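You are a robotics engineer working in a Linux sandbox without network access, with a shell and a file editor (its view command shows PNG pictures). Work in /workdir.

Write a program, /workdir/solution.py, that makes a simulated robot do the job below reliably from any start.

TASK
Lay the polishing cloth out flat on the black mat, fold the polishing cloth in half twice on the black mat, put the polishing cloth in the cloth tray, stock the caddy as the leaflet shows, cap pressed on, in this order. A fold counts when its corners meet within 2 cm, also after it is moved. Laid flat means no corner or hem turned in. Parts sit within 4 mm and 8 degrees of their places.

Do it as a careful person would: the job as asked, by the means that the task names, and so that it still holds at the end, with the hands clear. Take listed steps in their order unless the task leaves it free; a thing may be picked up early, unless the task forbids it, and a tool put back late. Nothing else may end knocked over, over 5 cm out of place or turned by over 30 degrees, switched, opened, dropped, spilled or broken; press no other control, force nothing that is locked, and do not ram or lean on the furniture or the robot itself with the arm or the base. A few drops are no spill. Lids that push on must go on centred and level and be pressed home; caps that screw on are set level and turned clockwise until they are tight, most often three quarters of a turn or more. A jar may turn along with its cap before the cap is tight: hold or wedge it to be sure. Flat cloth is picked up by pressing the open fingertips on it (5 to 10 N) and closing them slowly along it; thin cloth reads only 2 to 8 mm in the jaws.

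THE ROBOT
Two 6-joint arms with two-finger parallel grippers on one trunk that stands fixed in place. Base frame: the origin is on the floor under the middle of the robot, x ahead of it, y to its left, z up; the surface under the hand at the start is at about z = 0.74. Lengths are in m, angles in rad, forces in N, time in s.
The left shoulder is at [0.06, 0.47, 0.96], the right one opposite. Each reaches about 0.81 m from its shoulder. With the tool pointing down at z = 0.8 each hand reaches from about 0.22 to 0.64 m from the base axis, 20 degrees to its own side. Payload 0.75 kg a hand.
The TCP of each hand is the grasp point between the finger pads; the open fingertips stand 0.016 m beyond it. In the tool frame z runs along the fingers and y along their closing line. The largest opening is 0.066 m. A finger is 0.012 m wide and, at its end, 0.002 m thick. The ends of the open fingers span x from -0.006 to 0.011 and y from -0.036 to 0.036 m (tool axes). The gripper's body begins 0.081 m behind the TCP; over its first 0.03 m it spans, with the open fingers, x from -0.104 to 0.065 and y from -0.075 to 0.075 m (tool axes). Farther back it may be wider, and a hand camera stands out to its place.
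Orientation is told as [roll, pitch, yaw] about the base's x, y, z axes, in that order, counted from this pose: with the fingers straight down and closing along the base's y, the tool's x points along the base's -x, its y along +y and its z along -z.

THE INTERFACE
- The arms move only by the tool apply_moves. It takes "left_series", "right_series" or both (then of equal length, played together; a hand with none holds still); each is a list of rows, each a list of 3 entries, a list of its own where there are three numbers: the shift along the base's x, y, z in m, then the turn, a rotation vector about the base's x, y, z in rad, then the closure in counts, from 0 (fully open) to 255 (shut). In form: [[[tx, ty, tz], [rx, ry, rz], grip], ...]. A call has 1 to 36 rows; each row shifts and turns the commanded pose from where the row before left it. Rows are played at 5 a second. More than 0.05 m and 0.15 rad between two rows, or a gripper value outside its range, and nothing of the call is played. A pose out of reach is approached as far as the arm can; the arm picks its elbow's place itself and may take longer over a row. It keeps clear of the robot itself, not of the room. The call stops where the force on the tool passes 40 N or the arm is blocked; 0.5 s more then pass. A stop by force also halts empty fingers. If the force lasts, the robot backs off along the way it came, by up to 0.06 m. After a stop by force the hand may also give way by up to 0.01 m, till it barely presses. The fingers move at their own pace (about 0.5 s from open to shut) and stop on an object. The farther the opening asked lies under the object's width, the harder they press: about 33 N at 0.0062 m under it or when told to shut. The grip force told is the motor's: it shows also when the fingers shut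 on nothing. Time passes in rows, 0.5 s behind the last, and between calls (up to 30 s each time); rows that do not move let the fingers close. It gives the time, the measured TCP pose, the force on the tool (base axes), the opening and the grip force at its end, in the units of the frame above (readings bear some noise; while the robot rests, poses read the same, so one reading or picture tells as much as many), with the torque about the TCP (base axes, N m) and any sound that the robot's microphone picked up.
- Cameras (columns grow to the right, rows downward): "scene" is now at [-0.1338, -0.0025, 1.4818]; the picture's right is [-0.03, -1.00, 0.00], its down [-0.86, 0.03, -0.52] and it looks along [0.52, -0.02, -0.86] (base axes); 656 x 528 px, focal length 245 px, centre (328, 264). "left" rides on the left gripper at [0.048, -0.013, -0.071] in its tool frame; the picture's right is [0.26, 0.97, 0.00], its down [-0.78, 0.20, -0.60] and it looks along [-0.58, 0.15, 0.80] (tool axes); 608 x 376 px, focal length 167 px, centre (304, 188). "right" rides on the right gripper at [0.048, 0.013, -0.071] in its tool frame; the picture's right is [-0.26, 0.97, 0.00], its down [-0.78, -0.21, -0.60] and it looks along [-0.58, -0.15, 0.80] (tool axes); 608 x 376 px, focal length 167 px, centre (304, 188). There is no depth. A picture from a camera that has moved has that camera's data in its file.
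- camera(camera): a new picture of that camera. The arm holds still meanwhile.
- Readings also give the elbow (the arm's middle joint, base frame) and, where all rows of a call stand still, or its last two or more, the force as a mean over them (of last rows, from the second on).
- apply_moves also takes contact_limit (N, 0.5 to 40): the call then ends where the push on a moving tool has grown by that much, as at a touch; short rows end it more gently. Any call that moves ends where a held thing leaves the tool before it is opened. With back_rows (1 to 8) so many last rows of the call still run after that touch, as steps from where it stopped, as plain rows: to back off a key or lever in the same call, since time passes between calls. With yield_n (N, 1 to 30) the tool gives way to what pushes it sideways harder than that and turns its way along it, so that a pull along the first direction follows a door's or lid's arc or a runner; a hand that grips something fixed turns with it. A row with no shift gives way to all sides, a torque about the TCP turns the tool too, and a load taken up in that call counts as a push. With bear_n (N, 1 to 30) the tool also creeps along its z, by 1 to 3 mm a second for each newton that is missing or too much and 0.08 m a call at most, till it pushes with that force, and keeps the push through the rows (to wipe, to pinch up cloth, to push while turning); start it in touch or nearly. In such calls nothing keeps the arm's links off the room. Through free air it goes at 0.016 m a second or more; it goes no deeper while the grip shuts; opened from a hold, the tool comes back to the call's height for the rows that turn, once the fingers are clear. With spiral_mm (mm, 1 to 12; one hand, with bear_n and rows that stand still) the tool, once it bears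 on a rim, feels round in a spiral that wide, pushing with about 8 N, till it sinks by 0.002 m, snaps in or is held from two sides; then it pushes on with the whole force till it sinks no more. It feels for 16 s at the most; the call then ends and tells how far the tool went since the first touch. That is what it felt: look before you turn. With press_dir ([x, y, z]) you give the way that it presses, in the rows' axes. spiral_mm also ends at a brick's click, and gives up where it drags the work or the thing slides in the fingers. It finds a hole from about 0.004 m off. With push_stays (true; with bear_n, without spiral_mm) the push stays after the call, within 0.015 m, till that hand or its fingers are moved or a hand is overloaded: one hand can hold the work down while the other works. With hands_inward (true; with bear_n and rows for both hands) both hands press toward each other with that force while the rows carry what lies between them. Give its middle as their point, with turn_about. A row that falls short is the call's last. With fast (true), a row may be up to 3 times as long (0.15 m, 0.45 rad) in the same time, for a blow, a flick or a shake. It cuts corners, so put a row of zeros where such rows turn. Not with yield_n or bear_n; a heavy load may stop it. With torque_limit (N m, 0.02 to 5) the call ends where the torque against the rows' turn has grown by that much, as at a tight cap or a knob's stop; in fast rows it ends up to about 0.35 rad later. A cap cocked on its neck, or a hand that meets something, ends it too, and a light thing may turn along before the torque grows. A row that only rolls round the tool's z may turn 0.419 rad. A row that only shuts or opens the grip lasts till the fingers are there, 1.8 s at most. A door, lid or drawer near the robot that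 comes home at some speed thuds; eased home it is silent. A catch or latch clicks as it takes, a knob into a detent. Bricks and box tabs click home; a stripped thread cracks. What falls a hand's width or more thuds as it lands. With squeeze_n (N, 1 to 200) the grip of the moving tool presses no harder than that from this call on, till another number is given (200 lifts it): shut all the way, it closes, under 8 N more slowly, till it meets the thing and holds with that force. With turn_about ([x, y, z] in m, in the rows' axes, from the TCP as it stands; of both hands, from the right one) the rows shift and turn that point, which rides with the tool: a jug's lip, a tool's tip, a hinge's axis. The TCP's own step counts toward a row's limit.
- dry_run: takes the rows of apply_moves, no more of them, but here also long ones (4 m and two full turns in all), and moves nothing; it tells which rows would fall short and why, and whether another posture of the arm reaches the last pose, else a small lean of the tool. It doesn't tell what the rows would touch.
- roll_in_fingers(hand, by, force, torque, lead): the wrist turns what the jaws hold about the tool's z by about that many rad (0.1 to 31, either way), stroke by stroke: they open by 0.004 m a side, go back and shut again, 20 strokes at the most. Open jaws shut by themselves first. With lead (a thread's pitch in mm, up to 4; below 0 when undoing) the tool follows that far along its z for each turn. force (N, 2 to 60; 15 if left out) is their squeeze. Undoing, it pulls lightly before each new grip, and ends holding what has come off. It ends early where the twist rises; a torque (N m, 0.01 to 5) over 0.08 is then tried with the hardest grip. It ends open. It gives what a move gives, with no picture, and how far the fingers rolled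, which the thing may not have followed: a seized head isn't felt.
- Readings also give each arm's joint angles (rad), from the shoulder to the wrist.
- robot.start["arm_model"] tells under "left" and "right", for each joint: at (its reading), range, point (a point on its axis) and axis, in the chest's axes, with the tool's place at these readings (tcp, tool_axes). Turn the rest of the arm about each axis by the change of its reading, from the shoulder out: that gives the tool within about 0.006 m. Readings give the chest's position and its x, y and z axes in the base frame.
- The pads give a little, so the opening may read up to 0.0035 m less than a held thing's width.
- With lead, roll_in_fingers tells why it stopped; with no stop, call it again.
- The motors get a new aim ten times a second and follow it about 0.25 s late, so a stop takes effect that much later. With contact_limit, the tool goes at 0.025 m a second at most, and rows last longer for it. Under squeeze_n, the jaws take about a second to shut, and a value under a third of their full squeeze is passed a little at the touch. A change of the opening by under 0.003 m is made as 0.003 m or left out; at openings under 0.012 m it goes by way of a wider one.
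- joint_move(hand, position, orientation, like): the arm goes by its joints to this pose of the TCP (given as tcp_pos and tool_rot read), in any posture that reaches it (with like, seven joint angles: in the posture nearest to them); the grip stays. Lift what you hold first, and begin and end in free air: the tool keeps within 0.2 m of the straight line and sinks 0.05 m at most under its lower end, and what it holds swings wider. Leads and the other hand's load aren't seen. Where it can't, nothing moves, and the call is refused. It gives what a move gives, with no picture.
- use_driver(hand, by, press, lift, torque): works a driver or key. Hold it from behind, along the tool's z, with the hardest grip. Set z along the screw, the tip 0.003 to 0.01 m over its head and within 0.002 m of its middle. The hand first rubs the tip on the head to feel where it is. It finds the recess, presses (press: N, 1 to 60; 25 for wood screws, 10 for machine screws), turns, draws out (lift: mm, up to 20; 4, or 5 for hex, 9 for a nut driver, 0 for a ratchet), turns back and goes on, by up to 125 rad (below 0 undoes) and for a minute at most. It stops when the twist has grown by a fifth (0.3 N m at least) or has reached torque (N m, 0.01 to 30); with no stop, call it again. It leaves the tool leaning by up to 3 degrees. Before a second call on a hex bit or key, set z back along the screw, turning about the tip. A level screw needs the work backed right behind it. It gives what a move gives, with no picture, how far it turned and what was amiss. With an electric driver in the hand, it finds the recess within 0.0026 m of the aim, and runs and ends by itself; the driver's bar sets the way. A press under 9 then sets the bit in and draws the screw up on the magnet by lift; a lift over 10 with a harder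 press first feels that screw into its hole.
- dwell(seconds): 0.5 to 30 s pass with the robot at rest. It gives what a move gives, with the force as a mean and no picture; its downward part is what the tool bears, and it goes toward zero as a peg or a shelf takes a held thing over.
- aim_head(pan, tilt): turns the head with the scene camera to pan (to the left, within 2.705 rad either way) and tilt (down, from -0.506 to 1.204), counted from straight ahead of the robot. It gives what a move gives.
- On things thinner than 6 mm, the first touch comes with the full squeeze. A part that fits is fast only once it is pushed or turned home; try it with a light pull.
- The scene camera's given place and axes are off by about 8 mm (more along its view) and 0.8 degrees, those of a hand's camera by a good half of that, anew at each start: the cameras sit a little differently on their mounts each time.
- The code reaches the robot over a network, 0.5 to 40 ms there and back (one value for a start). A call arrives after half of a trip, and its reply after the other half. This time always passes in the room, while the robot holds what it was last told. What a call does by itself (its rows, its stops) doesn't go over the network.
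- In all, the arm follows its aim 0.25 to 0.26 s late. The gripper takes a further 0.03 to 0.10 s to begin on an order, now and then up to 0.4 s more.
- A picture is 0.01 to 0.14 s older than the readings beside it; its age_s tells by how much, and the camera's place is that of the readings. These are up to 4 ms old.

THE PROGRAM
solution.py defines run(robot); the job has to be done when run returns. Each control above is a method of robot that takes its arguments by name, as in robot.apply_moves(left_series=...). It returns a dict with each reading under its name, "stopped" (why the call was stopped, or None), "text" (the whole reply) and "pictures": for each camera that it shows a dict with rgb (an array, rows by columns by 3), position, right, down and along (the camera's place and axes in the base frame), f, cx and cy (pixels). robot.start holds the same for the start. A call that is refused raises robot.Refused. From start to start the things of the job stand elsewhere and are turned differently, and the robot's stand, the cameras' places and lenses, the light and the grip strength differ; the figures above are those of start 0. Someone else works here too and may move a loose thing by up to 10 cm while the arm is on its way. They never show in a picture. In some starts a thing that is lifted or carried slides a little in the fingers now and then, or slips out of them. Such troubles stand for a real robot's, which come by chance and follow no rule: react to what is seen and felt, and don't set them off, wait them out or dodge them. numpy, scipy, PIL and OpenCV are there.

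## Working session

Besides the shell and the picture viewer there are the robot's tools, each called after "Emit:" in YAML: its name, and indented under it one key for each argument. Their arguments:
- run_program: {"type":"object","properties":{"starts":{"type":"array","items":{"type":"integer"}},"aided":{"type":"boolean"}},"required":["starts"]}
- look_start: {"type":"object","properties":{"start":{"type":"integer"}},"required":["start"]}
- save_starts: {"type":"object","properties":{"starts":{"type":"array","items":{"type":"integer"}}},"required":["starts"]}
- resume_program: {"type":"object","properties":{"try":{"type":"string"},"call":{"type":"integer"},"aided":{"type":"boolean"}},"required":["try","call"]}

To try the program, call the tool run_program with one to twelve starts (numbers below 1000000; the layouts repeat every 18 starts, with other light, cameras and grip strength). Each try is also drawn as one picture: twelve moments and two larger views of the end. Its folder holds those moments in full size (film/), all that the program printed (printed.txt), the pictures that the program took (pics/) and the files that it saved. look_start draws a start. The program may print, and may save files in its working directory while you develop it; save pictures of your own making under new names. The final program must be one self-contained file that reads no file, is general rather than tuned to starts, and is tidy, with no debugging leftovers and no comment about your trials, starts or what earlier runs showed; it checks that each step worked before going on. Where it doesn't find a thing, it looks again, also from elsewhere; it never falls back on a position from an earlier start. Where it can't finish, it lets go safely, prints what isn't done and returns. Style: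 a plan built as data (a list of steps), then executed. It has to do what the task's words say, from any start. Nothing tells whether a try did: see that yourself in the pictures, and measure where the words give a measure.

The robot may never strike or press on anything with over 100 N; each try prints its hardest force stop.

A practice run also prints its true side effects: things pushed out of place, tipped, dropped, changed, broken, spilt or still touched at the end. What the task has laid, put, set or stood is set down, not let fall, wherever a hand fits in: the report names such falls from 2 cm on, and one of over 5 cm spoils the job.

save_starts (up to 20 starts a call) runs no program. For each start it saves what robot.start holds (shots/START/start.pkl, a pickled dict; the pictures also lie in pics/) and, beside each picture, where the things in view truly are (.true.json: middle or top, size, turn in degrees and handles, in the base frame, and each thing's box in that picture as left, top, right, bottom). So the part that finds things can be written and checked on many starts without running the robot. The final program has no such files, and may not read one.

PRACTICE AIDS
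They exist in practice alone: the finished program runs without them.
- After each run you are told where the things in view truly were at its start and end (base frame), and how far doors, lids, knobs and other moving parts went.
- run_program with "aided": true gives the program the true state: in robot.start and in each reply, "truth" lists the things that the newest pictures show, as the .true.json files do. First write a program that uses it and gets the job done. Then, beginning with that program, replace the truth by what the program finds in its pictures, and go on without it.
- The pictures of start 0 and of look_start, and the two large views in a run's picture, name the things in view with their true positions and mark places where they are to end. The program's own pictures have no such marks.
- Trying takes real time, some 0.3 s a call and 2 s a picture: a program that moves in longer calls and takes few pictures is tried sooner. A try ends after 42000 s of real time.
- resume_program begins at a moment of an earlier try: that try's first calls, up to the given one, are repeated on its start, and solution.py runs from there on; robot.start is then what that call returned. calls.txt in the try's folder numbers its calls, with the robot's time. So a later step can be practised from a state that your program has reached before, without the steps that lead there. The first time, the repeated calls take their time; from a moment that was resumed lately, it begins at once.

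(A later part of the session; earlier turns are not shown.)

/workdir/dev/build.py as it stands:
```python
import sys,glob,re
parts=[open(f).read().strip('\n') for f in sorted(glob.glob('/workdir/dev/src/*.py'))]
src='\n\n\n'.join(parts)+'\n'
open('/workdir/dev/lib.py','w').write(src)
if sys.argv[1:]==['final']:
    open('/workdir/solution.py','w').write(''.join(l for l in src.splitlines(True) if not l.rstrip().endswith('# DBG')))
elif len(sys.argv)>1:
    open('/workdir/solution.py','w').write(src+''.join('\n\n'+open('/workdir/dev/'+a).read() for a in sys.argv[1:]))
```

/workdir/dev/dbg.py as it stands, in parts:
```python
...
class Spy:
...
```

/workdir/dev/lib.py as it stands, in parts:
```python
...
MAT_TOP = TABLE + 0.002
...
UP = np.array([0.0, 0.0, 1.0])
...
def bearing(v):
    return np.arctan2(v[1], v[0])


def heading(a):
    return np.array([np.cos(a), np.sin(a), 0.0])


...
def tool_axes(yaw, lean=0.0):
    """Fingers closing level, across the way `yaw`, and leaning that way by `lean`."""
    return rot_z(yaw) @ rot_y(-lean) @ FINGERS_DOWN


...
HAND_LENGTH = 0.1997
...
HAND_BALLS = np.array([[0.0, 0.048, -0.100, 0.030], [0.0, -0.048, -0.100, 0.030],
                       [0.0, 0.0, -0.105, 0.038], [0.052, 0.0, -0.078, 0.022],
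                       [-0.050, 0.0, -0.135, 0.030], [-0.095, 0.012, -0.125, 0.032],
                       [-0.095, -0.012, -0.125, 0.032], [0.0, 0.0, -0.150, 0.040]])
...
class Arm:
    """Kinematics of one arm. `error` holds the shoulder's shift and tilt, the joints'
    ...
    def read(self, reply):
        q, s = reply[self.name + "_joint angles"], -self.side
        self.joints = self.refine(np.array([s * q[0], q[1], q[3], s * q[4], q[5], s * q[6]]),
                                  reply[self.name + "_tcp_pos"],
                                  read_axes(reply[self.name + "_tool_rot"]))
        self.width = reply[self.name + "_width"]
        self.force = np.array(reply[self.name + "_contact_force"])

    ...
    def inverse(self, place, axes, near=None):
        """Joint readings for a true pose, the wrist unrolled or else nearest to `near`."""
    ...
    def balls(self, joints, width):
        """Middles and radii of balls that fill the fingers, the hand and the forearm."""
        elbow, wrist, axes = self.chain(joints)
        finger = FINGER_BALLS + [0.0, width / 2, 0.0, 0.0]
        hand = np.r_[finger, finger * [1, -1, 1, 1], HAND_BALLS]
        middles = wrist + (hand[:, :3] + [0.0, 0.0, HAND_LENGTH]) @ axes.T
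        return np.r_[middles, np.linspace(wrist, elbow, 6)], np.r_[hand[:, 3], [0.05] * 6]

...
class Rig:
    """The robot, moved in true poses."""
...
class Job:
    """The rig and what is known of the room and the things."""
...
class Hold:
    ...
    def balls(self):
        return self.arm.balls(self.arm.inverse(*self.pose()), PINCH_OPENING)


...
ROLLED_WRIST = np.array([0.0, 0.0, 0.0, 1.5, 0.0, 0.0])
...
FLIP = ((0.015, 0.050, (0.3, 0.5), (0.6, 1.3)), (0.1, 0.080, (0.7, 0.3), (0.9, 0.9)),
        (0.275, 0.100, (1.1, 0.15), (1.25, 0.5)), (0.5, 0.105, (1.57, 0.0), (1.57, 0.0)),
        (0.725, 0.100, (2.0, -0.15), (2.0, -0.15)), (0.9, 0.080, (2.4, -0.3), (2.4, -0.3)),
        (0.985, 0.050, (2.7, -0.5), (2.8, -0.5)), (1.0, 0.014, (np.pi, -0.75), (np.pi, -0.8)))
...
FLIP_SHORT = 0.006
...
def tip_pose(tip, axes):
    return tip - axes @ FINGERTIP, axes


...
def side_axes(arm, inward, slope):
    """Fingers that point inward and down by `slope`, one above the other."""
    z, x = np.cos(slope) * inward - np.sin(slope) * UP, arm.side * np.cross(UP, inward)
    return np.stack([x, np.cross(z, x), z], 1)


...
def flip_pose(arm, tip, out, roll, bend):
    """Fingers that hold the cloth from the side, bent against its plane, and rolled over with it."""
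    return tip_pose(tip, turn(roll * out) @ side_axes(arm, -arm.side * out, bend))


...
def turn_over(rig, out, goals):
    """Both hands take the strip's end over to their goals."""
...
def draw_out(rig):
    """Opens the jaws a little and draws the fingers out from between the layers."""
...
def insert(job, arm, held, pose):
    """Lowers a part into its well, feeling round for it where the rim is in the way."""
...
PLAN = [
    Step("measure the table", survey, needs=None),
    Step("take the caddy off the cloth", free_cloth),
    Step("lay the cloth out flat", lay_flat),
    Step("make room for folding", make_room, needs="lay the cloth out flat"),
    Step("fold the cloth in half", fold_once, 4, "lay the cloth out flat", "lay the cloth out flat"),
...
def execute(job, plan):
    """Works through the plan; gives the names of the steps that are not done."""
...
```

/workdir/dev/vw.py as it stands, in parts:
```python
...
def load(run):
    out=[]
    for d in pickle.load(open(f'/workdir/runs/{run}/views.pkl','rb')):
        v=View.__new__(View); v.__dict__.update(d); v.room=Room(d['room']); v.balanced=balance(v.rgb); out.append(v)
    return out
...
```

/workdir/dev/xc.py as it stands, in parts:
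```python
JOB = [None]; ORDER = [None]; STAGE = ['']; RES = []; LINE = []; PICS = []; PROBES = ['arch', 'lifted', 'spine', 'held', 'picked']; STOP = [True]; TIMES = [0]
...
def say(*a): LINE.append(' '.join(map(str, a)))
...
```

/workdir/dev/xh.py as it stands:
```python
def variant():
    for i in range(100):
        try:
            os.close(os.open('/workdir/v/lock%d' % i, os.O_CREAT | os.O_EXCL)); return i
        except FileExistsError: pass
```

View /workdir/v/a.png

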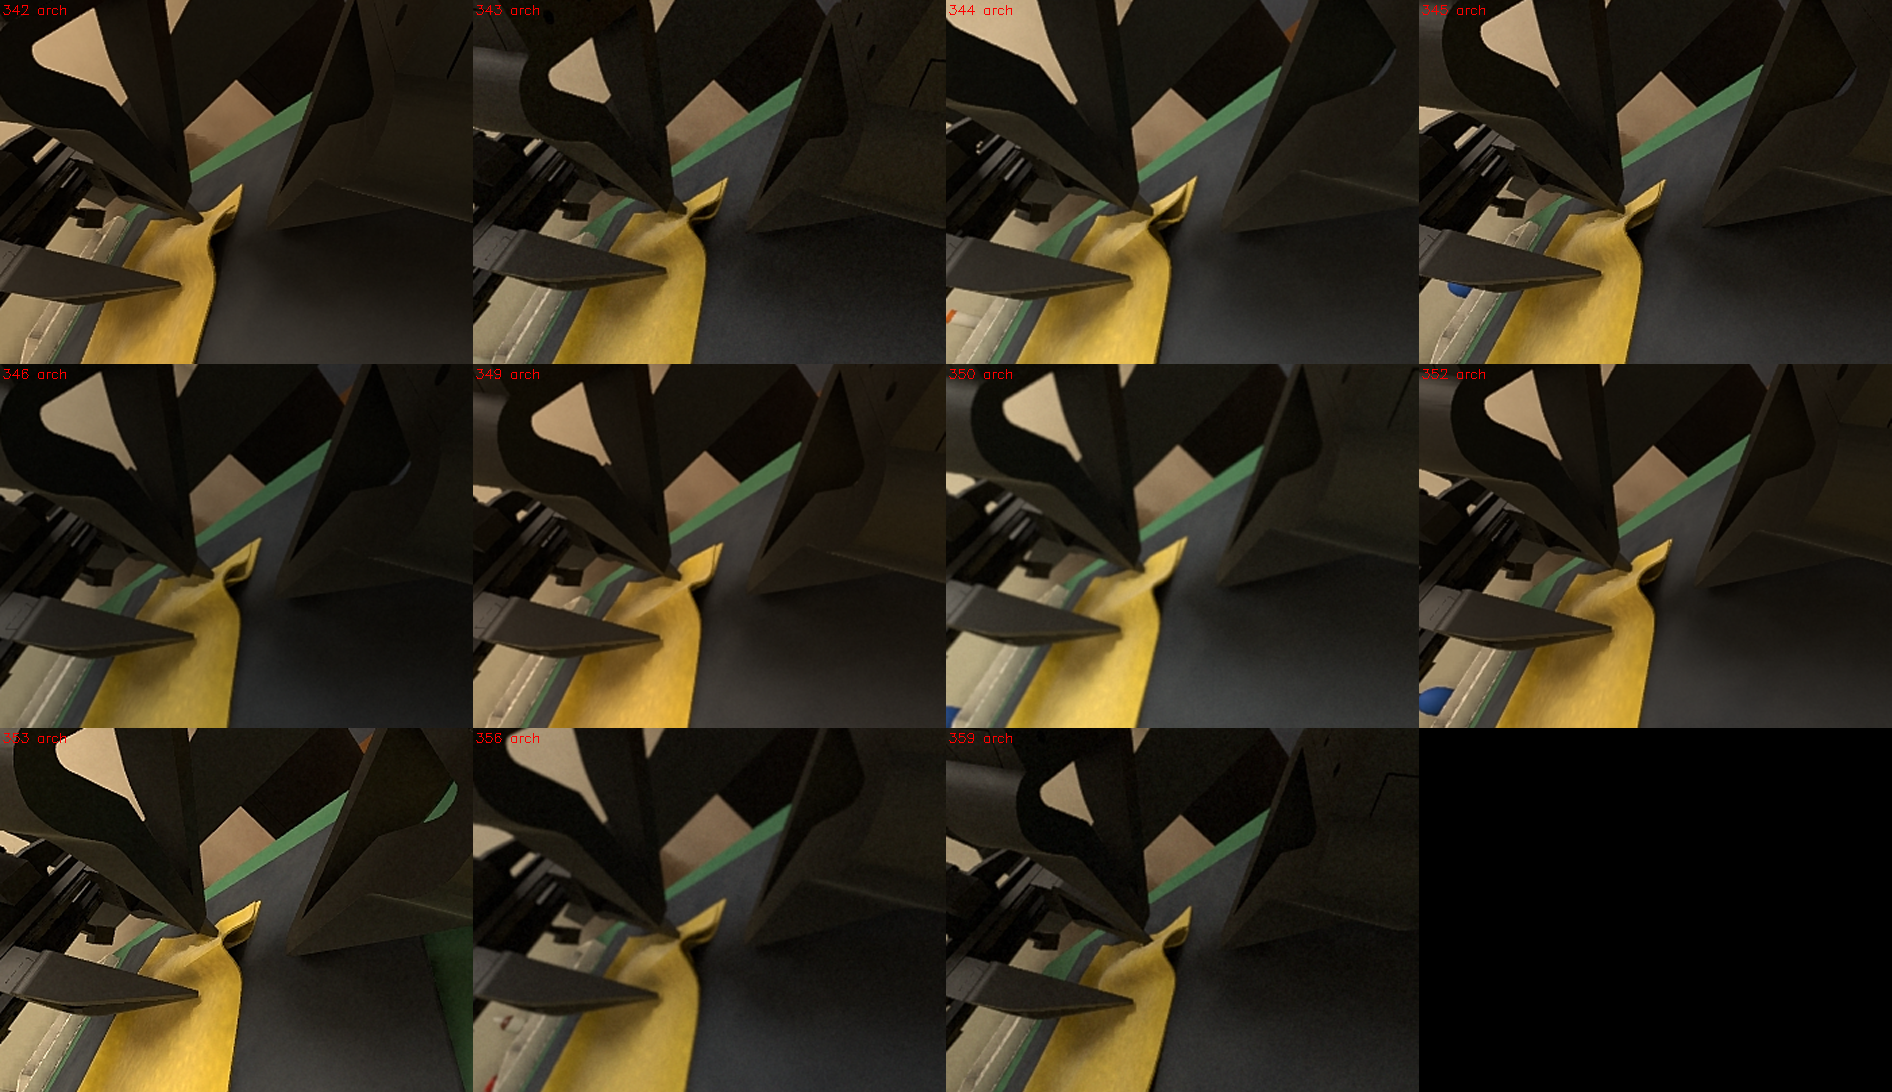

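```bash
cd /workdir; python3 dev/build.py; cat > dev/q8.py <<'E'
import sys,pickle; sys.path.insert(0,'/workdir/dev')
import lib
from lib import *
np.set_printoptions(precision=2,suppress=True,linewidth=190)
st=pickle.load(open('/workdir/shots/0/start.pkl','rb')); L,R=Arm('left',st),Arm('right',st)
X,Y=np.eye(3)[:2]
# body depth below the fingertip for each roll/bend
for a in (L,R):
  print(a.name)
  for roll in (.3,.6,.9,1.2,1.57,1.8,2.0,2.2,2.4,2.6,2.8,3.0,3.14):
    o=[]
    for b in ((1.2,.9,.7,.55,.4,.2,0) if roll<1.57 else (0,-.2,-.4,-.55,-.7,-.85,-1.0)):
        p,ax=flip_pose(a,np.zeros(3),Y,roll,b)
        B=p+HAND_BALLS[:,:3]@ax.T; w=p-HAND_LENGTH*ax[:,2]
        o.append('%5.2f:%4d'%(b,1e3*min((B[:,2]-HAND_BALLS[:,3]).min(),w[2]-.05)))
    print(roll,*o)
E
python3 dev/q8.py; cat dev/q6.py | head -3; grep -h "stopped" runs/10[0-3]*/printed.txt | sort | uniq -c | head
```

```text
left
0.3  1.20:  47  0.90:  29  0.70:   7  0.55: -10  0.40: -28  0.20: -51  0.00: -74
0.6  1.20:  22  0.90:  11  0.70:   0  0.55: -11  0.40: -27  0.20: -47  0.00: -67
0.9  1.20:  -5  0.90: -14  0.70: -22  0.55: -29  0.40: -37  0.20: -48  0.00: -59
1.2  1.20: -35  0.90: -40  0.70: -45  0.55: -49  0.40: -53  0.20: -60  0.00: -67
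1.57  0.00: -70 -0.20: -70 -0.40: -70 -0.55: -70 -0.70: -70 -0.85: -70 -1.00: -70
1.8  0.00: -69 -0.20: -64 -0.40: -60 -0.55: -58 -0.70: -55 -0.85: -53 -1.00: -51
2.0  0.00: -66 -0.20: -58 -0.40: -50 -0.55: -45 -0.70: -40 -0.85: -36 -1.00: -33
2.2  0.00: -61 -0.20: -50 -0.40: -39 -0.55: -32 -0.70: -25 -0.85: -19 -1.00: -14
2.4  0.00: -63 -0.20: -45 -0.40: -27 -0.55: -18 -0.70: -10 -0.85:  -2 -1.00:   3
2.6  0.00: -69 -0.20: -48 -0.40: -27 -0.55: -11 -0.70:   4 -0.85:  13 -1.00:  20
2.8  0.00: -74 -0.20: -51 -0.40: -27 -0.55: -10 -0.70:   6 -0.85:  23 -1.00:  36
3.0  0.00: -77 -0.20: -53 -0.40: -28 -0.55:  -9 -0.70:   8 -0.85:  25 -1.00:  41
3.14  0.00: -77 -0.20: -53 -0.40: -29 -0.55: -10 -0.70:   8 -0.85:  25 -1.00:  41
right
0.3  1.20:  47  0.90:  29  0.70:   7  0.55: -10  0.40: -28  0.20: -51  0.00: -74
0.6  1.20:  22  0.90:  11  0.70:   0  0.55: -11  0.40: -27  0.20: -47  0.00: -67
0.9  1.20:  -5  0.90: -14  0.70: -22  0.55: -29  0.40: -37  0.20: -48  0.00: -59
1.2  1.20: -35  0.90: -40  0.70: -45  0.55: -49  0.40: -53  0.20: -60  0.00: -67
1.57  0.00: -70 -0.20: -70 -0.40: -70 -0.55: -70 -0.70: -70 -0.85: -70 -1.00: -70
1.8  0.00: -69 -0.20: -64 -0.40: -60 -0.55: -58 -0.70: -55 -0.85: -53 -1.00: -51
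2.0  0.00: -66 -0.20: -58 -0.40: -50 -0.55: -45 -0.70: -40 -0.85: -36 -1.00: -33
2.2  0.00: -61 -0.20: -50 -0.40: -39 -0.55: -32 -0.70: -25 -0.85: -19 -1.00: -14
2.4  0.00: -63 -0.20: -45 -0.40: -27 -0.55: -18 -0.70: -10 -0.85:  -2 -1.00:   3
2.6  0.00: -69 -0.20: -48 -0.40: -27 -0.55: -11 -0.70:   4 -0.85:  13 -1.00:  20
2.8  0.00: -74 -0.20: -51 -0.40: -27 -0.55: -10 -0.70:   6 -0.85:  23 -1.00:  36
3.0  0.00: -77 -0.20: -53 -0.40: -28 -0.55:  -9 -0.70:   8 -0.85:  25 -1.00:  41
3.14  0.00: -77 -0.20: -53 -0.40: -29 -0.55: -10 -0.70:   8 -0.85:  25 -1.00:  41
import sys,pickle; sys.path.insert(0,'/workdir/dev')
import lib
from lib import *
      1    [call 244 stopped: stopped in row 10 (left hand): it sank and bears again, or is held from two sides; the commanded pose is now the measured one]
      1    [call 315 stopped: stopped in row 10 (left hand): it sank and bears again, or is held from two sides; the commanded pose is now the measured one]
      1    [call 372 stopped: stopped in row 10 (left hand): it sank and bears again, or is held from two sides; the commanded pose is now the measured one]
      1    [call 484 stopped: stopped in row 10 (left hand): it sank and bears again, or is held from two sides; the commanded pose is now the measured one]
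```

```bash
cd /workdir; cat > dev/x46.py <<'E'
A = ((0.06, 0.032, (0.3, 0.55), (0.6, 1.3)), (0.16, 0.058, (0.75, 0.35), (0.95, 0.85)),
     (0.28, 0.080, (1.2, 0.15), (1.3, 0.45)), (0.40, 0.088, (1.65, -0.03), (1.65, -0.03)),
     (0.56, 0.074, (2.05, -0.3), (2.05, -0.3)), (0.72, 0.054, (2.35, -0.5), (2.35, -0.5)),
     (0.87, 0.032, (2.7, -0.68), (2.75, -0.68)), (1.0, 0.014, (np.pi, -0.75), (np.pi, -0.8)))
B = ((0.06, 0.032, (0.3, 0.55), (0.6, 1.3)), (0.16, 0.058, (0.75, 0.35), (0.95, 0.85)),
     (0.28, 0.080, (1.2, 0.15), (1.3, 0.45)), (0.45, 0.090, (1.65, -0.03), (1.65, -0.03)),
     (0.64, 0.080, (2.0, -0.2), (2.0, -0.2)), (0.79, 0.062, (2.3, -0.4), (2.3, -0.4)),
     (0.91, 0.040, (2.7, -0.6), (2.75, -0.6)), (1.0, 0.016, (np.pi, -0.75), (np.pi, -0.8)))
VARS = [dict(FLIP=A, FLIP_SHORT=0.002), dict(FLIP=B, FLIP_SHORT=0.002)]
def main(robot):
    V = variant() % len(VARS); globals().update(VARS[V]); say('V%d' % V); PICS.extend(['held']); STOP[0] = True
    try:
        job = JOB[0] = Job(Spy(robot)); undone = execute(job, PLAN[:8]); say(undone)
    except SystemError: pass
    finally: print(' | '.join(LINE))
E
cat > dev/q6.py <<'E'
import sys,pickle; sys.path.insert(0,'/workdir/dev')
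import lib
from lib import *
np.set_printoptions(precision=2,suppress=True,linewidth=170)
st=pickle.load(open('/workdir/shots/0/start.pkl','rb'))
class Rb: start=st
lib.probe=lambda *a:0; lib.note=print
G=dict(vars(lib)); exec(open('/workdir/dev/'+sys.argv[1]).read(),G)
for V in G['VARS']:
 vars(lib).update(V); print()
 for x0,y0,yaw in ((.335,.02,0),(.35,0,-.08),(.32,.03,.08),(.36,0,.05)):
  for e in (-.04,.04):
    rig=Rig(Rb); L,R=rig.left,rig.right; along=heading(yaw); out=np.cross(UP,along)
    for a in (L,R): a.error=np.r_[[0]*8,e,e,-e,[0]*6]
    def play(paths,**o):
        for a,p in paths.items(): a.joints=p[-1]; log[a].extend(p)
    rig.play=play; rig.open_to=lambda *a:0; log={L:[],R:[]}
    t=np.array([x0,y0,.76]); L.joints=L.inverse(*tip_pose(t,side_axes(L,-out,.7)),ROLLED_WRIST); R.joints=R.inverse(*tip_pose(t-.105*out-.0*along-.013*UP,tool_axes(bearing(-along),.25)))
    try: turn_over(rig,out,{L:L.tip+.21*along,R:R.tip+.215*along}); draw_out(rig); r='ok'
    except Failed as f: r=f
    low=lambda a:min((lambda b:(b[0][10:,2]-b[1][10:]).min())(a.balls(q,0)) for q in log[a])-MAT_TOP
    print(x0,y0,yaw,e,r,*['step %.2f low %.3f %s %s'%(np.abs(np.diff(log[a],axis=0)).max(),low(a),np.min(log[a],0)[2:],np.max(log[a],0)[2:]) for a in (L,R)])
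E
python3 dev/q6.py x46.py; python3 dev/build.py dbg.py xh.py xc.py x46.py; rm -f v/lock*
```

```text
0.335 0.02 0 -0.04 ok step 0.24 low 0.016 [ 1.08  0.84 -1.26 -2.9 ] [ 1.88  2.14 -0.47  0.73] step 0.28 low 0.017 [ 1.07  0.33  0.65 -2.79] [ 1.89  2.28  1.53 -0.15]
0.335 0.02 0 0.04 ok step 0.24 low 0.016 [ 1.04  0.76 -1.34 -2.88] [ 1.88  2.09 -0.55  0.81] step 0.28 low 0.017 [ 1.07  0.25  0.57 -2.71] [ 1.89  2.2   1.45 -0.07]
0.35 0 -0.08 -0.04 ok step 0.21 low 0.016 [ 0.89  0.98 -1.26 -2.85] [ 1.73  2.16 -0.48  0.57] step 0.28 low 0.017 [ 1.22  0.35  0.64 -2.84] [ 1.98  2.34  1.51 -0.22]
0.35 0 -0.08 0.04 ok step 0.24 low 0.016 [ 0.79  0.9  -1.34 -2.91] [ 1.73  2.16 -0.6   0.65] step 0.28 low 0.017 [ 1.22  0.27  0.56 -2.76] [ 1.98  2.26  1.43 -0.14]
0.32 0.03 0.08 -0.04 ok step 0.27 low 0.016 [ 1.27  0.68 -1.27 -2.87] [ 2.    2.1  -0.43  0.88] step 0.26 low 0.017 [ 0.93  0.32  0.69 -2.76] [ 1.82  2.2   1.56 -0.11]
0.32 0.03 0.08 0.04 ok step 0.32 low 0.016 [ 1.21  0.6  -1.35 -2.91] [ 2.    2.06 -0.51  0.96] step 0.26 low 0.017 [ 0.93  0.24  0.61 -2.68] [ 1.82  2.12  1.48 -0.03]
0.36 0 0.05 -0.04 ok step 0.25 low 0.016 [ 1.03  0.8  -1.2  -2.86] [ 1.77  2.1  -0.41  0.63] step 0.25 low 0.017 [ 0.79  0.3   0.74 -2.75] [ 1.76  2.11  1.61 -0.08]
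0.36 0 0.05 0.04 ok step 0.26 low 0.016 [ 0.95  0.72 -1.28 -2.92] [ 1.77  2.1  -0.5   0.71] step 0.25 low 0.017 [ 0.79  0.22  0.66 -2.67] [1.76 2.03 1.53 0.  ]

0.335 0.02 0 -0.04 ok step 0.21 low 0.017 [ 1.08  0.97 -1.26 -2.91] [ 1.88  2.14 -0.55  0.73] step 0.21 low 0.019 [ 1.07  0.33  0.74 -2.79] [ 1.8   2.15  1.53 -0.15]
0.335 0.02 0 0.04 ok step 0.21 low 0.017 [ 1.05  0.89 -1.34 -2.89] [ 1.88  2.09 -0.63  0.81] step 0.21 low 0.019 [ 1.07  0.25  0.66 -2.71] [ 1.8   2.07  1.45 -0.07]
0.35 0 -0.08 -0.04 ok step 0.19 low 0.017 [ 0.89  1.11 -1.26 -2.85] [ 1.73  2.16 -0.56  0.57] step 0.21 low 0.019 [ 1.22  0.35  0.72 -2.84] [ 1.89  2.21  1.51 -0.22]
0.35 0 -0.08 0.04 ok step 0.22 low 0.017 [ 0.79  1.03 -1.34 -2.91] [ 1.73  2.16 -0.69  0.65] step 0.21 low 0.019 [ 1.22  0.27  0.64 -2.76] [ 1.89  2.13  1.43 -0.14]
0.32 0.03 0.08 -0.04 ok step 0.20 low 0.017 [ 1.27  0.82 -1.27 -2.87] [ 2.    2.1  -0.51  0.88] step 0.21 low 0.019 [ 0.93  0.32  0.78 -2.76] [ 1.72  2.08  1.56 -0.1 ]
0.32 0.03 0.08 0.04 ok step 0.24 low 0.017 [ 1.21  0.74 -1.35 -2.91] [ 2.    2.07 -0.6   0.96] step 0.21 low 0.019 [ 0.93  0.24  0.7  -2.68] [ 1.72  2.    1.48 -0.02]
0.36 0 0.05 -0.04 ok step 0.22 low 0.017 [ 1.03  0.95 -1.2  -2.86] [ 1.77  2.11 -0.48  0.63] step 0.20 low 0.019 [ 0.79  0.3   0.83 -2.75] [ 1.65  2.    1.61 -0.08]
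0.36 0 0.05 0.04 ok step 0.24 low 0.017 [ 0.99  0.87 -1.28 -2.86] [ 1.77  2.07 -0.58  0.71] step 0.20 low 0.019 [ 0.79  0.22  0.75 -2.67] [1.65 1.92 1.53 0.  ]
```

Emit:
run_program:
  starts: [361,363,364,366,367,368,369,370,371,372,373,374]
  aided: true

```text
start 361: the program ran to its end; ended at 254 s after 185 calls; force stops 0; side effects: none; picture: runs/104_start361/film.png
truly, at the start (base frame, m): polishing cloth middle [0.363, 0.262, 0.742], its own corners [[0.219, 0.43, 0.741], [0.197, 0.129, 0.738], [0.5, 0.102, 0.744], [0.522, 0.401, 0.741]], 100% lying open; black mat top [0.455, -0.05, 0.742], turned -90.0 degrees; cloth tray top [0.397, -0.404, 0.744], turned -90.0 degrees; cleaning caddy middle [0.551, 0.267, 0.756], turned -114.0 degrees; dropper bottle middle [0.555, -0.472, 0.78], turned 18.0 degrees; dust blower middle [0.697, -0.512, 0.797], turned 58.0 degrees; swab tube middle [0.541, -0.601, 0.78], turned 134.0 degrees; dropper cap middle [0.569, -0.357, 0.75], turned -67.0 degrees; cloth tray middle [0.397, -0.404, 0.752], turned -90.0 degrees
truly, at the end (base frame, m): polishing cloth middle [0.508, -0.048, 0.748], its own corners [[0.547, 0.028, 0.771], [0.573, 0.035, 0.743], [0.574, 0.037, 0.747], [0.562, 0.027, 0.749]], 28% lying open; black mat top [0.455, -0.05, 0.742], turned -90.0 degrees; cloth tray top [0.397, -0.404, 0.744], turned -90.0 degrees; cleaning caddy middle [0.551, 0.267, 0.756], turned -114.0 degrees; dropper bottle middle [0.555, -0.472, 0.78], turned 18.0 degrees; dust blower middle [0.697, -0.512, 0.797], turned 58.0 degrees; swab tube middle [0.541, -0.601, 0.78], turned 134.0 degrees; dropper cap middle [0.569, -0.357, 0.75], turned -67.0 degrees; cloth tray middle [0.397,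 -0.404, 0.752], turned -90.0 degrees
Could not put the cloth in the tray: the tray is not in view.
V0 | on cloth? 7 13 | flat4 | turn@126 4,3 | s0.0 | f2@181 x 1 -11 -26 y 2 -8 -7 W39 | FAIL@183 | tray x 1 -11 -26 y 2 -8 -7 W39

start 363: the program ran to its end; ended at 267 s after 198 calls; force stops 0; side effects: none; picture: runs/104_start363/film.png
truly, at the start (base frame, m): polishing cloth middle [0.396, 0.272, 0.743], its own corners [[0.224, 0.409, 0.741], [0.261, 0.109, 0.743], [0.56, 0.15, 0.751], [0.527, 0.436, 0.741]], 100% lying open; black mat top [0.455, -0.05, 0.742], turned -90.0 degrees; cloth tray top [0.388, -0.415, 0.744], turned -90.0 degrees; cleaning caddy middle [0.555, 0.283, 0.756], turned -100.0 degrees; dropper bottle middle [0.709, -0.347, 0.78], turned -117.0 degrees; dust blower middle [0.411, -0.589, 0.797], turned 131.0 degrees; swab tube middle [0.656, -0.523, 0.78], turned -160.0 degrees; dropper cap middle [0.55, -0.29, 0.75], turned 29.0 degrees; cloth tray middle [0.388, -0.415, 0.752], turned -90.0 degrees
truly, at the end (base frame, m): polishing cloth middle [0.39, -0.416, 0.751], its own corners [[0.394, -0.341, 0.757], [0.465, -0.341, 0.745], [0.471, -0.35, 0.747], [0.463, -0.355, 0.749]], 26% lying open; black mat top [0.455, -0.05, 0.742], turned -90.0 degrees; cloth tray top [0.388, -0.415, 0.744], turned -90.0 degrees; cleaning caddy middle [0.555, 0.283, 0.756], turned -100.0 degrees; dropper bottle middle [0.709, -0.347, 0.78], turned -117.0 degrees; dust blower middle [0.411, -0.589, 0.797], turned 131.0 degrees; swab tube middle [0.656, -0.523, 0.78], turned -160.0 degrees; dropper cap middle [0.55, -0.29, 0.75], turned 29.0 degrees; cloth tray middle [0.388, -0.415, 0.752], turned -90.0 degrees
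V1 | flat4 | turn@124 6,5 | s0.0 | f2@175 x 3 -7 -72 y 1 -4 -9 W77 | w4.8 | tray@198 x 6 -2 -71 y -9 -14 0 W78 | []

start 364: the program ran to its end; ended at 356 s after 247 calls; force stops 0; side effects: none; picture: runs/104_start364/film.png
truly, at the start (base frame, m): polishing cloth middle [0.359, 0.364, 0.74], its own corners [[0.184, 0.476, 0.708], [0.245, 0.184, 0.741], [0.538, 0.256, 0.742], [0.463, 0.548, 0.741]], 100% lying open; black mat top [0.455, -0.05, 0.742], turned -90.0 degrees; cloth tray top [0.405, -0.406, 0.744], turned -100.0 degrees; cleaning caddy middle [0.551, 0.295, 0.756], turned 95.0 degrees; dropper bottle middle [0.582, -0.495, 0.78], turned 120.0 degrees; dust blower middle [0.616, -0.421, 0.797], turned -32.0 degrees; swab tube middle [0.551, -0.568, 0.78], turned 48.0 degrees; dropper cap middle [0.608, -0.346, 0.75], turned 62.0 degrees; cloth tray middle [0.405, -0.406, 0.752], turned -100.0 degrees
truly, at the end (base frame, m): polishing cloth middle [0.404, -0.417, 0.749], its own corners [[0.485, -0.369, 0.751], [0.493, -0.359, 0.745], [0.497, -0.361, 0.748], [0.476, -0.362, 0.749]], 27% lying open; black mat top [0.455, -0.05, 0.742], turned -90.0 degrees; cloth tray top [0.405, -0.406, 0.744], turned -100.0 degrees; cleaning caddy middle [0.593, 0.297, 0.756], turned 95.0 degrees; dropper bottle middle [0.582, -0.495, 0.78], turned 120.0 degrees; dust blower middle [0.616, -0.421, 0.797], turned -32.0 degrees; swab tube middle [0.551, -0.568, 0.78], turned 48.0 degrees; dropper cap middle [0.608, -0.346, 0.75], turned 62.0 degrees; cloth tray middle [0.405, -0.406, 0.752], turned -100.0 degrees
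V0 | on cloth? 0 10 | on cloth? 0 10 | on cloth? 0 0 | flat5 | turn@166 7,6 | s0.0 | f2@223 x 5 -14 -10 y 2 -7 -12 W27 | w3.2 | tray@247 x 4 -17 -8 y -2 -3 -10 W21 | []

start 366: the program ran to its end; ended at 285 s after 205 calls; force stops 0; side effects: none; picture: runs/104_start366/film.png
truly, at the start (base frame, m): polishing cloth middle [0.333, 0.284, 0.739], its own corners [[0.195, 0.444, 0.712], [0.194, 0.141, 0.707], [0.476, 0.131, 0.744], [0.481, 0.433, 0.741]], 100% lying open; black mat top [0.455, -0.05, 0.742], turned -90.0 degrees; cloth tray top [0.365, -0.395, 0.744], turned -90.0 degrees; cleaning caddy middle [0.591, 0.314, 0.756], turned 40.0 degrees; dropper bottle middle [0.611, -0.399, 0.78], turned -141.0 degrees; dust blower middle [0.501, -0.579, 0.797], turned -57.0 degrees; swab tube middle [0.602, -0.299, 0.78], turned -66.0 degrees; dropper cap middle [0.647, -0.464, 0.75], turned -48.0 degrees; cloth tray middle [0.365, -0.395, 0.752], turned -90.0 degrees
truly, at the end (base frame, m): polishing cloth middle [0.351, -0.403, 0.749], its own corners [[0.41, -0.32, 0.747], [0.431, -0.335, 0.745], [0.434, -0.334, 0.748], [0.409, -0.334, 0.749]], 27% lying open; black mat top [0.455, -0.05, 0.742], turned -90.0 degrees; cloth tray top [0.365, -0.395, 0.744], turned -90.0 degrees; cleaning caddy middle [0.591, 0.314, 0.756], turned 40.0 degrees; dropper bottle middle [0.611, -0.399, 0.78], turned -141.0 degrees; dust blower middle [0.501, -0.579, 0.797], turned -57.0 degrees; swab tube middle [0.602, -0.299, 0.78], turned -66.0 degrees; dropper cap middle [0.647, -0.464, 0.75], turned -48.0 degrees; cloth tray middle [0.365, -0.395, 0.752], turned -90.0 degrees
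V0 | on cloth? 0 0 | flat4 | turn@123 5,6 | s0.0 | f2@180 x 2 -26 -21 y 4 2 -6 W33 | w3.1 | tray@205 x 3 -22 -21 y 1 1 15 W28 | []

start 367: the program ran to its end; ended at 301 s after 213 calls; force stops 0; side effects: none; picture: runs/104_start367/film.png
truly, at the start (base frame, m): polishing cloth middle [0.383, 0.274, 0.742], its own corners [[0.263, 0.46, 0.741], [0.201, 0.164, 0.74], [0.495, 0.096, 0.744], [0.547, 0.388, 0.775]], 100% lying open; black mat top [0.455, -0.05, 0.742], turned -90.0 degrees; cloth tray top [0.373, -0.416, 0.744], turned -93.0 degrees; cleaning caddy middle [0.571, 0.316, 0.756], turned 100.0 degrees; dropper bottle middle [0.59, -0.338, 0.78], turned 133.0 degrees; dust blower middle [0.572, -0.589, 0.797], turned -32.0 degrees; swab tube middle [0.599, -0.509, 0.78], turned -102.0 degrees; dropper cap middle [0.652, -0.345, 0.75], turned -81.0 degrees; cloth tray middle [0.373, -0.416, 0.752], turned -93.0 degrees
truly, at the end (base frame, m): polishing cloth middle [0.37, -0.422, 0.749], its own corners [[0.434, -0.35, 0.748], [0.452, -0.351, 0.745], [0.453, -0.353, 0.748], [0.443, -0.37, 0.751]], 28% lying open; black mat top [0.455, -0.05, 0.742], turned -90.0 degrees; cloth tray top [0.373, -0.416, 0.744], turned -93.0 degrees; cleaning caddy middle [0.571, 0.316, 0.756], turned 100.0 degrees; dropper bottle middle [0.59, -0.338, 0.78], turned 133.0 degrees; dust blower middle [0.572, -0.589, 0.797], turned -32.0 degrees; swab tube middle [0.599, -0.509, 0.78], turned -102.0 degrees; dropper cap middle [0.652, -0.345, 0.75], turned -81.0 degrees; cloth tray middle [0.373, -0.416, 0.752], turned -93.0 degrees
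V1 | on cloth? 10 17 | flat4 | turn@131 4,1 | s0.0 | f2@189 x 0 -11 -122 y 1 -12 -60 W138 | w2.9 | tray@213 x 1 -9 -18 y -2 -19 1 W22 | []

start 368: the program ran to its end; ended at 375 s after 255 calls; force stops 0; side effects: none; picture: runs/104_start368/film.png
truly, at the start (base frame, m): polishing cloth middle [0.363, 0.347, 0.741], its own corners [[0.224, 0.52, 0.741], [0.193, 0.219, 0.736], [0.493, 0.181, 0.742], [0.525, 0.482, 0.741]], 100% lying open; black mat top [0.455, -0.05, 0.742], turned -90.0 degrees; cloth tray top [0.375, -0.396, 0.744], turned -87.0 degrees; cleaning caddy middle [0.609, 0.339, 0.756], turned 52.0 degrees; dropper bottle middle [0.566, -0.418, 0.78], turned 56.0 degrees; dust blower middle [0.505, -0.565, 0.797], turned -72.0 degrees; swab tube middle [0.727, -0.376, 0.78], turned 8.0 degrees; dropper cap middle [0.556, -0.346, 0.75], turned 36.0 degrees; cloth tray middle [0.375, -0.396, 0.752], turned -87.0 degrees
truly, at the end (base frame, m): polishing cloth middle [0.372, -0.405, 0.749], its own corners [[0.431, -0.33, 0.747], [0.452, -0.333, 0.746], [0.454, -0.336, 0.748], [0.433, -0.335, 0.749]], 28% lying open; black mat top [0.455, -0.05, 0.742], turned -90.0 degrees; cloth tray top [0.375, -0.396, 0.744], turned -87.0 degrees; cleaning caddy middle [0.609, 0.339, 0.756], turned 52.0 degrees; dropper bottle middle [0.566, -0.418, 0.78], turned 56.0 degrees; dust blower middle [0.505, -0.565, 0.797], turned -72.0 degrees; swab tube middle [0.727, -0.376, 0.78], turned 8.0 degrees; dropper cap middle [0.556, -0.346, 0.75], turned 36.0 degrees; cloth tray middle [0.375, -0.396, 0.752], turned -87.0 degrees
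Could not fold the cloth in half: the fingers did not get the cloth's middle.
V0 | on cloth? 0 0 | flat4 | FAIL@109 | flat6 | turn@176 4,4 | s0.0 | f2@231 x 2 -21 -18 y 3 -2 -13 W28 | w2.9 | tray@255 x 2 -19 -21 y -3 -2 3 W24 | []

start 369: the program ran to its end; ended at 304 s after 214 calls; force stops 0; side effects: none; picture: runs/104_start369/film.png
truly, at the start (base frame, m): polishing cloth middle [0.35, 0.335, 0.74], its own corners [[0.223, 0.517, 0.741], [0.19, 0.22, 0.706], [0.468, 0.161, 0.743], [0.521, 0.458, 0.741]], 100% lying open; black mat top [0.455, -0.05, 0.742], turned -90.0 degrees; cloth tray top [0.394, -0.402, 0.744], turned -95.0 degrees; cleaning caddy middle [0.578, 0.24, 0.756], turned -138.0 degrees; dropper bottle middle [0.579, -0.333, 0.78], turned -178.0 degrees; dust blower middle [0.579, -0.467, 0.797], turned 62.0 degrees; swab tube middle [0.652, -0.556, 0.78], turned -134.0 degrees; dropper cap middle [0.582, -0.547, 0.75], turned -125.0 degrees; cloth tray middle [0.394, -0.402, 0.752], turned -95.0 degrees
truly, at the end (base frame, m): polishing cloth middle [0.383, -0.407, 0.749], its own corners [[0.447, -0.328, 0.751], [0.451, -0.329, 0.745], [0.455, -0.33, 0.748], [0.442, -0.336, 0.749]], 28% lying open; black mat top [0.455, -0.05, 0.742], turned -90.0 degrees; cloth tray top [0.394, -0.402, 0.744], turned -95.0 degrees; cleaning caddy middle [0.578, 0.24, 0.756], turned -138.0 degrees; dropper bottle middle [0.579, -0.333, 0.78], turned -178.0 degrees; dust blower middle [0.579, -0.467, 0.797], turned 62.0 degrees; swab tube middle [0.652, -0.556, 0.78], turned -134.0 degrees; dropper cap middle [0.582, -0.547, 0.75], turned -125.0 degrees; cloth tray middle [0.394, -0.402, 0.752], turned -95.0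 degrees
V1 | on cloth? 0 0 | flat4 | turn@134 7,6 | s0.0 | f2@190 x 4 -11 -6 y 0 -2 -1 W20 | w2.9 | tray@214 x 4 -9 -4 y -1 -7 1 W14 | []

start 370: the program ran to its end; ended at 296 s after 205 calls; force stops 0; side effects: none; picture: runs/104_start370/film.png
truly, at the start (base frame, m): polishing cloth middle [0.418, 0.292, 0.743], its own corners [[0.298, 0.476, 0.741], [0.238, 0.181, 0.741], [0.534, 0.117, 0.744], [0.588, 0.389, 0.744]], 100% lying open; black mat top [0.455, -0.05, 0.742], turned -90.0 degrees; cloth tray top [0.408, -0.408, 0.744], turned -95.0 degrees; cleaning caddy middle [0.598, 0.298, 0.756], turned 126.0 degrees; dropper bottle middle [0.617, -0.411, 0.78], turned 164.0 degrees; dust blower middle [0.481, -0.591, 0.797], turned -20.0 degrees; swab tube middle [0.666, -0.576, 0.78], turned 98.0 degrees; dropper cap middle [0.685, -0.323, 0.75], turned 83.0 degrees; cloth tray middle [0.408, -0.408, 0.752], turned -95.0 degrees
truly, at the end (base frame, m): polishing cloth middle [0.401, -0.411, 0.749], its own corners [[0.48, -0.347, 0.756], [0.474, -0.335, 0.745], [0.477, -0.336, 0.748], [0.472, -0.354, 0.749]], 27% lying open; black mat top [0.455, -0.05, 0.742], turned -90.0 degrees; cloth tray top [0.408, -0.408, 0.744], turned -95.0 degrees; cleaning caddy middle [0.598, 0.298, 0.756], turned 126.0 degrees; dropper bottle middle [0.617, -0.411, 0.78], turned 164.0 degrees; dust blower middle [0.481, -0.591, 0.797], turned -20.0 degrees; swab tube middle [0.666, -0.576, 0.78], turned 98.0 degrees; dropper cap middle [0.685, -0.323, 0.75], turned 83.0 degrees; cloth tray middle [0.408, -0.408, 0.752], turned -95.0 degrees
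V1 | flat3 | turn@128 8,6 | s0.0 | f2@182 x 3 -4 13 y 0 -10 -22 W26 | w2.7 | tray@205 x 3 -2 6 y -1 -19 -12 W20 | []

start 371: the program ran to its end; ended at 298 s after 211 calls; force stops 0; side effects: none; picture: runs/104_start371/film.png
truly, at the start (base frame, m): polishing cloth middle [0.35, 0.292, 0.74], its own corners [[0.216, 0.469, 0.741], [0.188, 0.169, 0.713], [0.475, 0.123, 0.742], [0.516, 0.422, 0.741]], 100% lying open; black mat top [0.455, -0.1, 0.742], turned -90.0 degrees; cloth tray top [0.373, -0.461, 0.744], turned -88.0 degrees; cleaning caddy middle [0.615, 0.242, 0.756], turned -178.0 degrees; dropper bottle middle [0.527, -0.577, 0.78], turned 100.0 degrees; dust blower middle [0.695, -0.478, 0.797], turned -38.0 degrees; swab tube middle [0.597, -0.456, 0.78], turned -54.0 degrees; dropper cap middle [0.632, -0.402, 0.75], turned -170.0 degrees; cloth tray middle [0.373, -0.461, 0.752], turned -88.0 degrees
truly, at the end (base frame, m): polishing cloth middle [0.365, -0.465, 0.749], its own corners [[0.42, -0.394, 0.75], [0.44, -0.385, 0.745], [0.444, -0.386, 0.747], [0.415, -0.395, 0.748]], 29% lying open; black mat top [0.455, -0.1, 0.742], turned -90.0 degrees; cloth tray top [0.373, -0.461, 0.744], turned -88.0 degrees; cleaning caddy middle [0.615, 0.242, 0.756], turned -178.0 degrees; dropper bottle middle [0.527, -0.577, 0.78], turned 100.0 degrees; dust blower middle [0.695, -0.478, 0.797], turned -38.0 degrees; swab tube middle [0.597, -0.456, 0.78], turned -54.0 degrees; dropper cap middle [0.632, -0.402, 0.75], turned -170.0 degrees; cloth tray middle [0.373, -0.461, 0.752], turned -88.0 degrees
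V0 | on cloth? 0 0 | flat4 | turn@132 4,5 | s0.0 | f2@187 x 3 -23 -16 y 2 -7 -21 W31 | w3.0 | tray@211 x 4 -25 -20 y -1 -10 -9 W30 | []

start 372: the program ran to its end; ended at 395 s after 276 calls; force stops 0; side effects: none; picture: runs/104_start372/film.png
truly, at the start (base frame, m): polishing cloth middle [0.349, 0.283, 0.74], its own corners [[0.189, 0.424, 0.716], [0.208, 0.123, 0.741], [0.51, 0.147, 0.742], [0.481, 0.448, 0.741]], 100% lying open; black mat top [0.455, -0.1, 0.742], turned -90.0 degrees; cloth tray top [0.368, -0.452, 0.744], turned -88.0 degrees; cleaning caddy middle [0.593, 0.322, 0.756], turned -171.0 degrees; dropper bottle middle [0.646, -0.459, 0.78], turned 123.0 degrees; dust blower middle [0.528, -0.578, 0.797], turned 176.0 degrees; swab tube middle [0.45, -0.627, 0.78], turned -31.0 degrees; dropper cap middle [0.686, -0.524, 0.75], turned -96.0 degrees; cloth tray middle [0.368, -0.452, 0.752], turned -88.0 degrees
truly, at the end (base frame, m): polishing cloth middle [0.36, -0.453, 0.751], its own corners [[0.411, -0.371, 0.748], [0.421, -0.368, 0.745], [0.423, -0.368, 0.748], [0.412, -0.38, 0.75]], 27% lying open; black mat top [0.455, -0.1, 0.742], turned -90.0 degrees; cloth tray top [0.368, -0.452, 0.744], turned -88.0 degrees; cleaning caddy middle [0.593, 0.322, 0.756], turned -171.0 degrees; dropper bottle middle [0.646, -0.459, 0.78], turned 123.0 degrees; dust blower middle [0.528, -0.578, 0.797], turned 176.0 degrees; swab tube middle [0.45, -0.627, 0.78], turned -31.0 degrees; dropper cap middle [0.686, -0.524, 0.75], turned -96.0 degrees; cloth tray middle [0.368, -0.452, 0.752], turned -88.0 degrees
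V1 | on cloth? 0 2 | flat6 | turn@171 4,3 | s1.0 | s0.0 | f2@252 x 3 -6 -12 y 1 -8 -13 W32 | w2.9 | tray@276 x 2 -9 -10 y 0 -12 -3 W16 | []

start 373: the program ran to its end; ended at 323 s after 227 calls; force stops 0; side effects: none; picture: runs/104_start373/film.png
truly, at the start (base frame, m): polishing cloth middle [0.355, 0.367, 0.74], its own corners [[0.24, 0.557, 0.741], [0.191, 0.264, 0.702], [0.462, 0.185, 0.742], [0.533, 0.479, 0.741]], 100% lying open; black mat top [0.455, -0.05, 0.742], turned -90.0 degrees; cloth tray top [0.408, -0.308, 0.745], turned 87.0 degrees; cleaning caddy middle [0.537, 0.284, 0.756], turned -101.0 degrees; dropper bottle middle [0.512, -0.464, 0.78], turned 158.0 degrees; dust blower middle [0.656, -0.552, 0.797], turned 6.0 degrees; swab tube middle [0.441, -0.505, 0.78], turned -87.0 degrees; dropper cap middle [0.684, -0.435, 0.75], turned 91.0 degrees; cloth tray middle [0.408, -0.308, 0.753], turned 87.0 degrees
truly, at the end (base frame, m): polishing cloth middle [0.401, -0.312, 0.75], its own corners [[0.46, -0.233, 0.754], [0.468, -0.232, 0.747], [0.469, -0.231, 0.75], [0.457, -0.238, 0.751]], 27% lying open; black mat top [0.455, -0.05, 0.742], turned -90.0 degrees; cloth tray top [0.408, -0.308, 0.745], turned 87.0 degrees; cleaning caddy middle [0.579, 0.275, 0.756], turned -101.0 degrees; dropper bottle middle [0.512, -0.464, 0.78], turned 158.0 degrees; dust blower middle [0.656, -0.552, 0.797], turned 6.0 degrees; swab tube middle [0.441, -0.505, 0.78], turned -87.0 degrees; dropper cap middle [0.684, -0.435, 0.75], turned 91.0 degrees; cloth tray middle [0.408, -0.308, 0.753], turned 87.0 degrees
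V1 | on cloth? 0 6 | on cloth? 0 5 | on cloth? 0 0 | flat4 | turn@151 5,4 | s0.0 | f2@202 x 0 -16 -22 y 5 4 11 W30 | w3.4 | tray@227 x 1 -11 -8 y 1 -6 -1 W14 | []

start 374: the program ran to its end; ended at 333 s after 235 calls; force stops 0; side effects: none; picture: runs/104_start374/film.png
truly, at the start (base frame, m): polishing cloth middle [0.339, 0.299, 0.74], its own corners [[0.195, 0.463, 0.726], [0.191, 0.161, 0.712], [0.479, 0.142, 0.745], [0.492, 0.444, 0.741]], 100% lying open; black mat top [0.455, -0.05, 0.742], turned -90.0 degrees; cloth tray top [0.373, -0.397, 0.744], turned -94.0 degrees; cleaning caddy middle [0.558, 0.228, 0.757], turned 66.0 degrees; dropper bottle middle [0.442, -0.601, 0.78], turned -68.0 degrees; dust blower middle [0.59, -0.461, 0.797], turned 141.0 degrees; swab tube middle [0.623, -0.374, 0.78], turned 97.0 degrees; dropper cap middle [0.529, -0.528, 0.75], turned -117.0 degrees; cloth tray middle [0.373, -0.397, 0.752], turned -94.0 degrees
truly, at the end (base frame, m): polishing cloth middle [0.362, -0.397, 0.749], its own corners [[0.418, -0.317, 0.751], [0.432, -0.317, 0.745], [0.435, -0.317, 0.747], [0.417, -0.324, 0.749]], 27% lying open; black mat top [0.455, -0.05, 0.742], turned -90.0 degrees; cloth tray top [0.373, -0.397, 0.744], turned -94.0 degrees; cleaning caddy middle [0.558, 0.274, 0.756], turned 66.0 degrees; dropper bottle middle [0.442, -0.601, 0.78], turned -68.0 degrees; dust blower middle [0.59, -0.461, 0.797], turned 141.0 degrees; swab tube middle [0.623, -0.374, 0.78], turned 97.0 degrees; dropper cap middle [0.529, -0.528, 0.75], turned -117.0 degrees; cloth tray middle [0.373, -0.397, 0.752], turned -94.0 degrees
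V0 | on cloth? 0 0 | flat4 | turn@153 5,5 | s0.0 | f2@209 x 3 -15 -10 y 1 -4 -14 W20 | w2.7 | tray@235 x 3 -15 -14 y 0 -7 0 W19 | []
```

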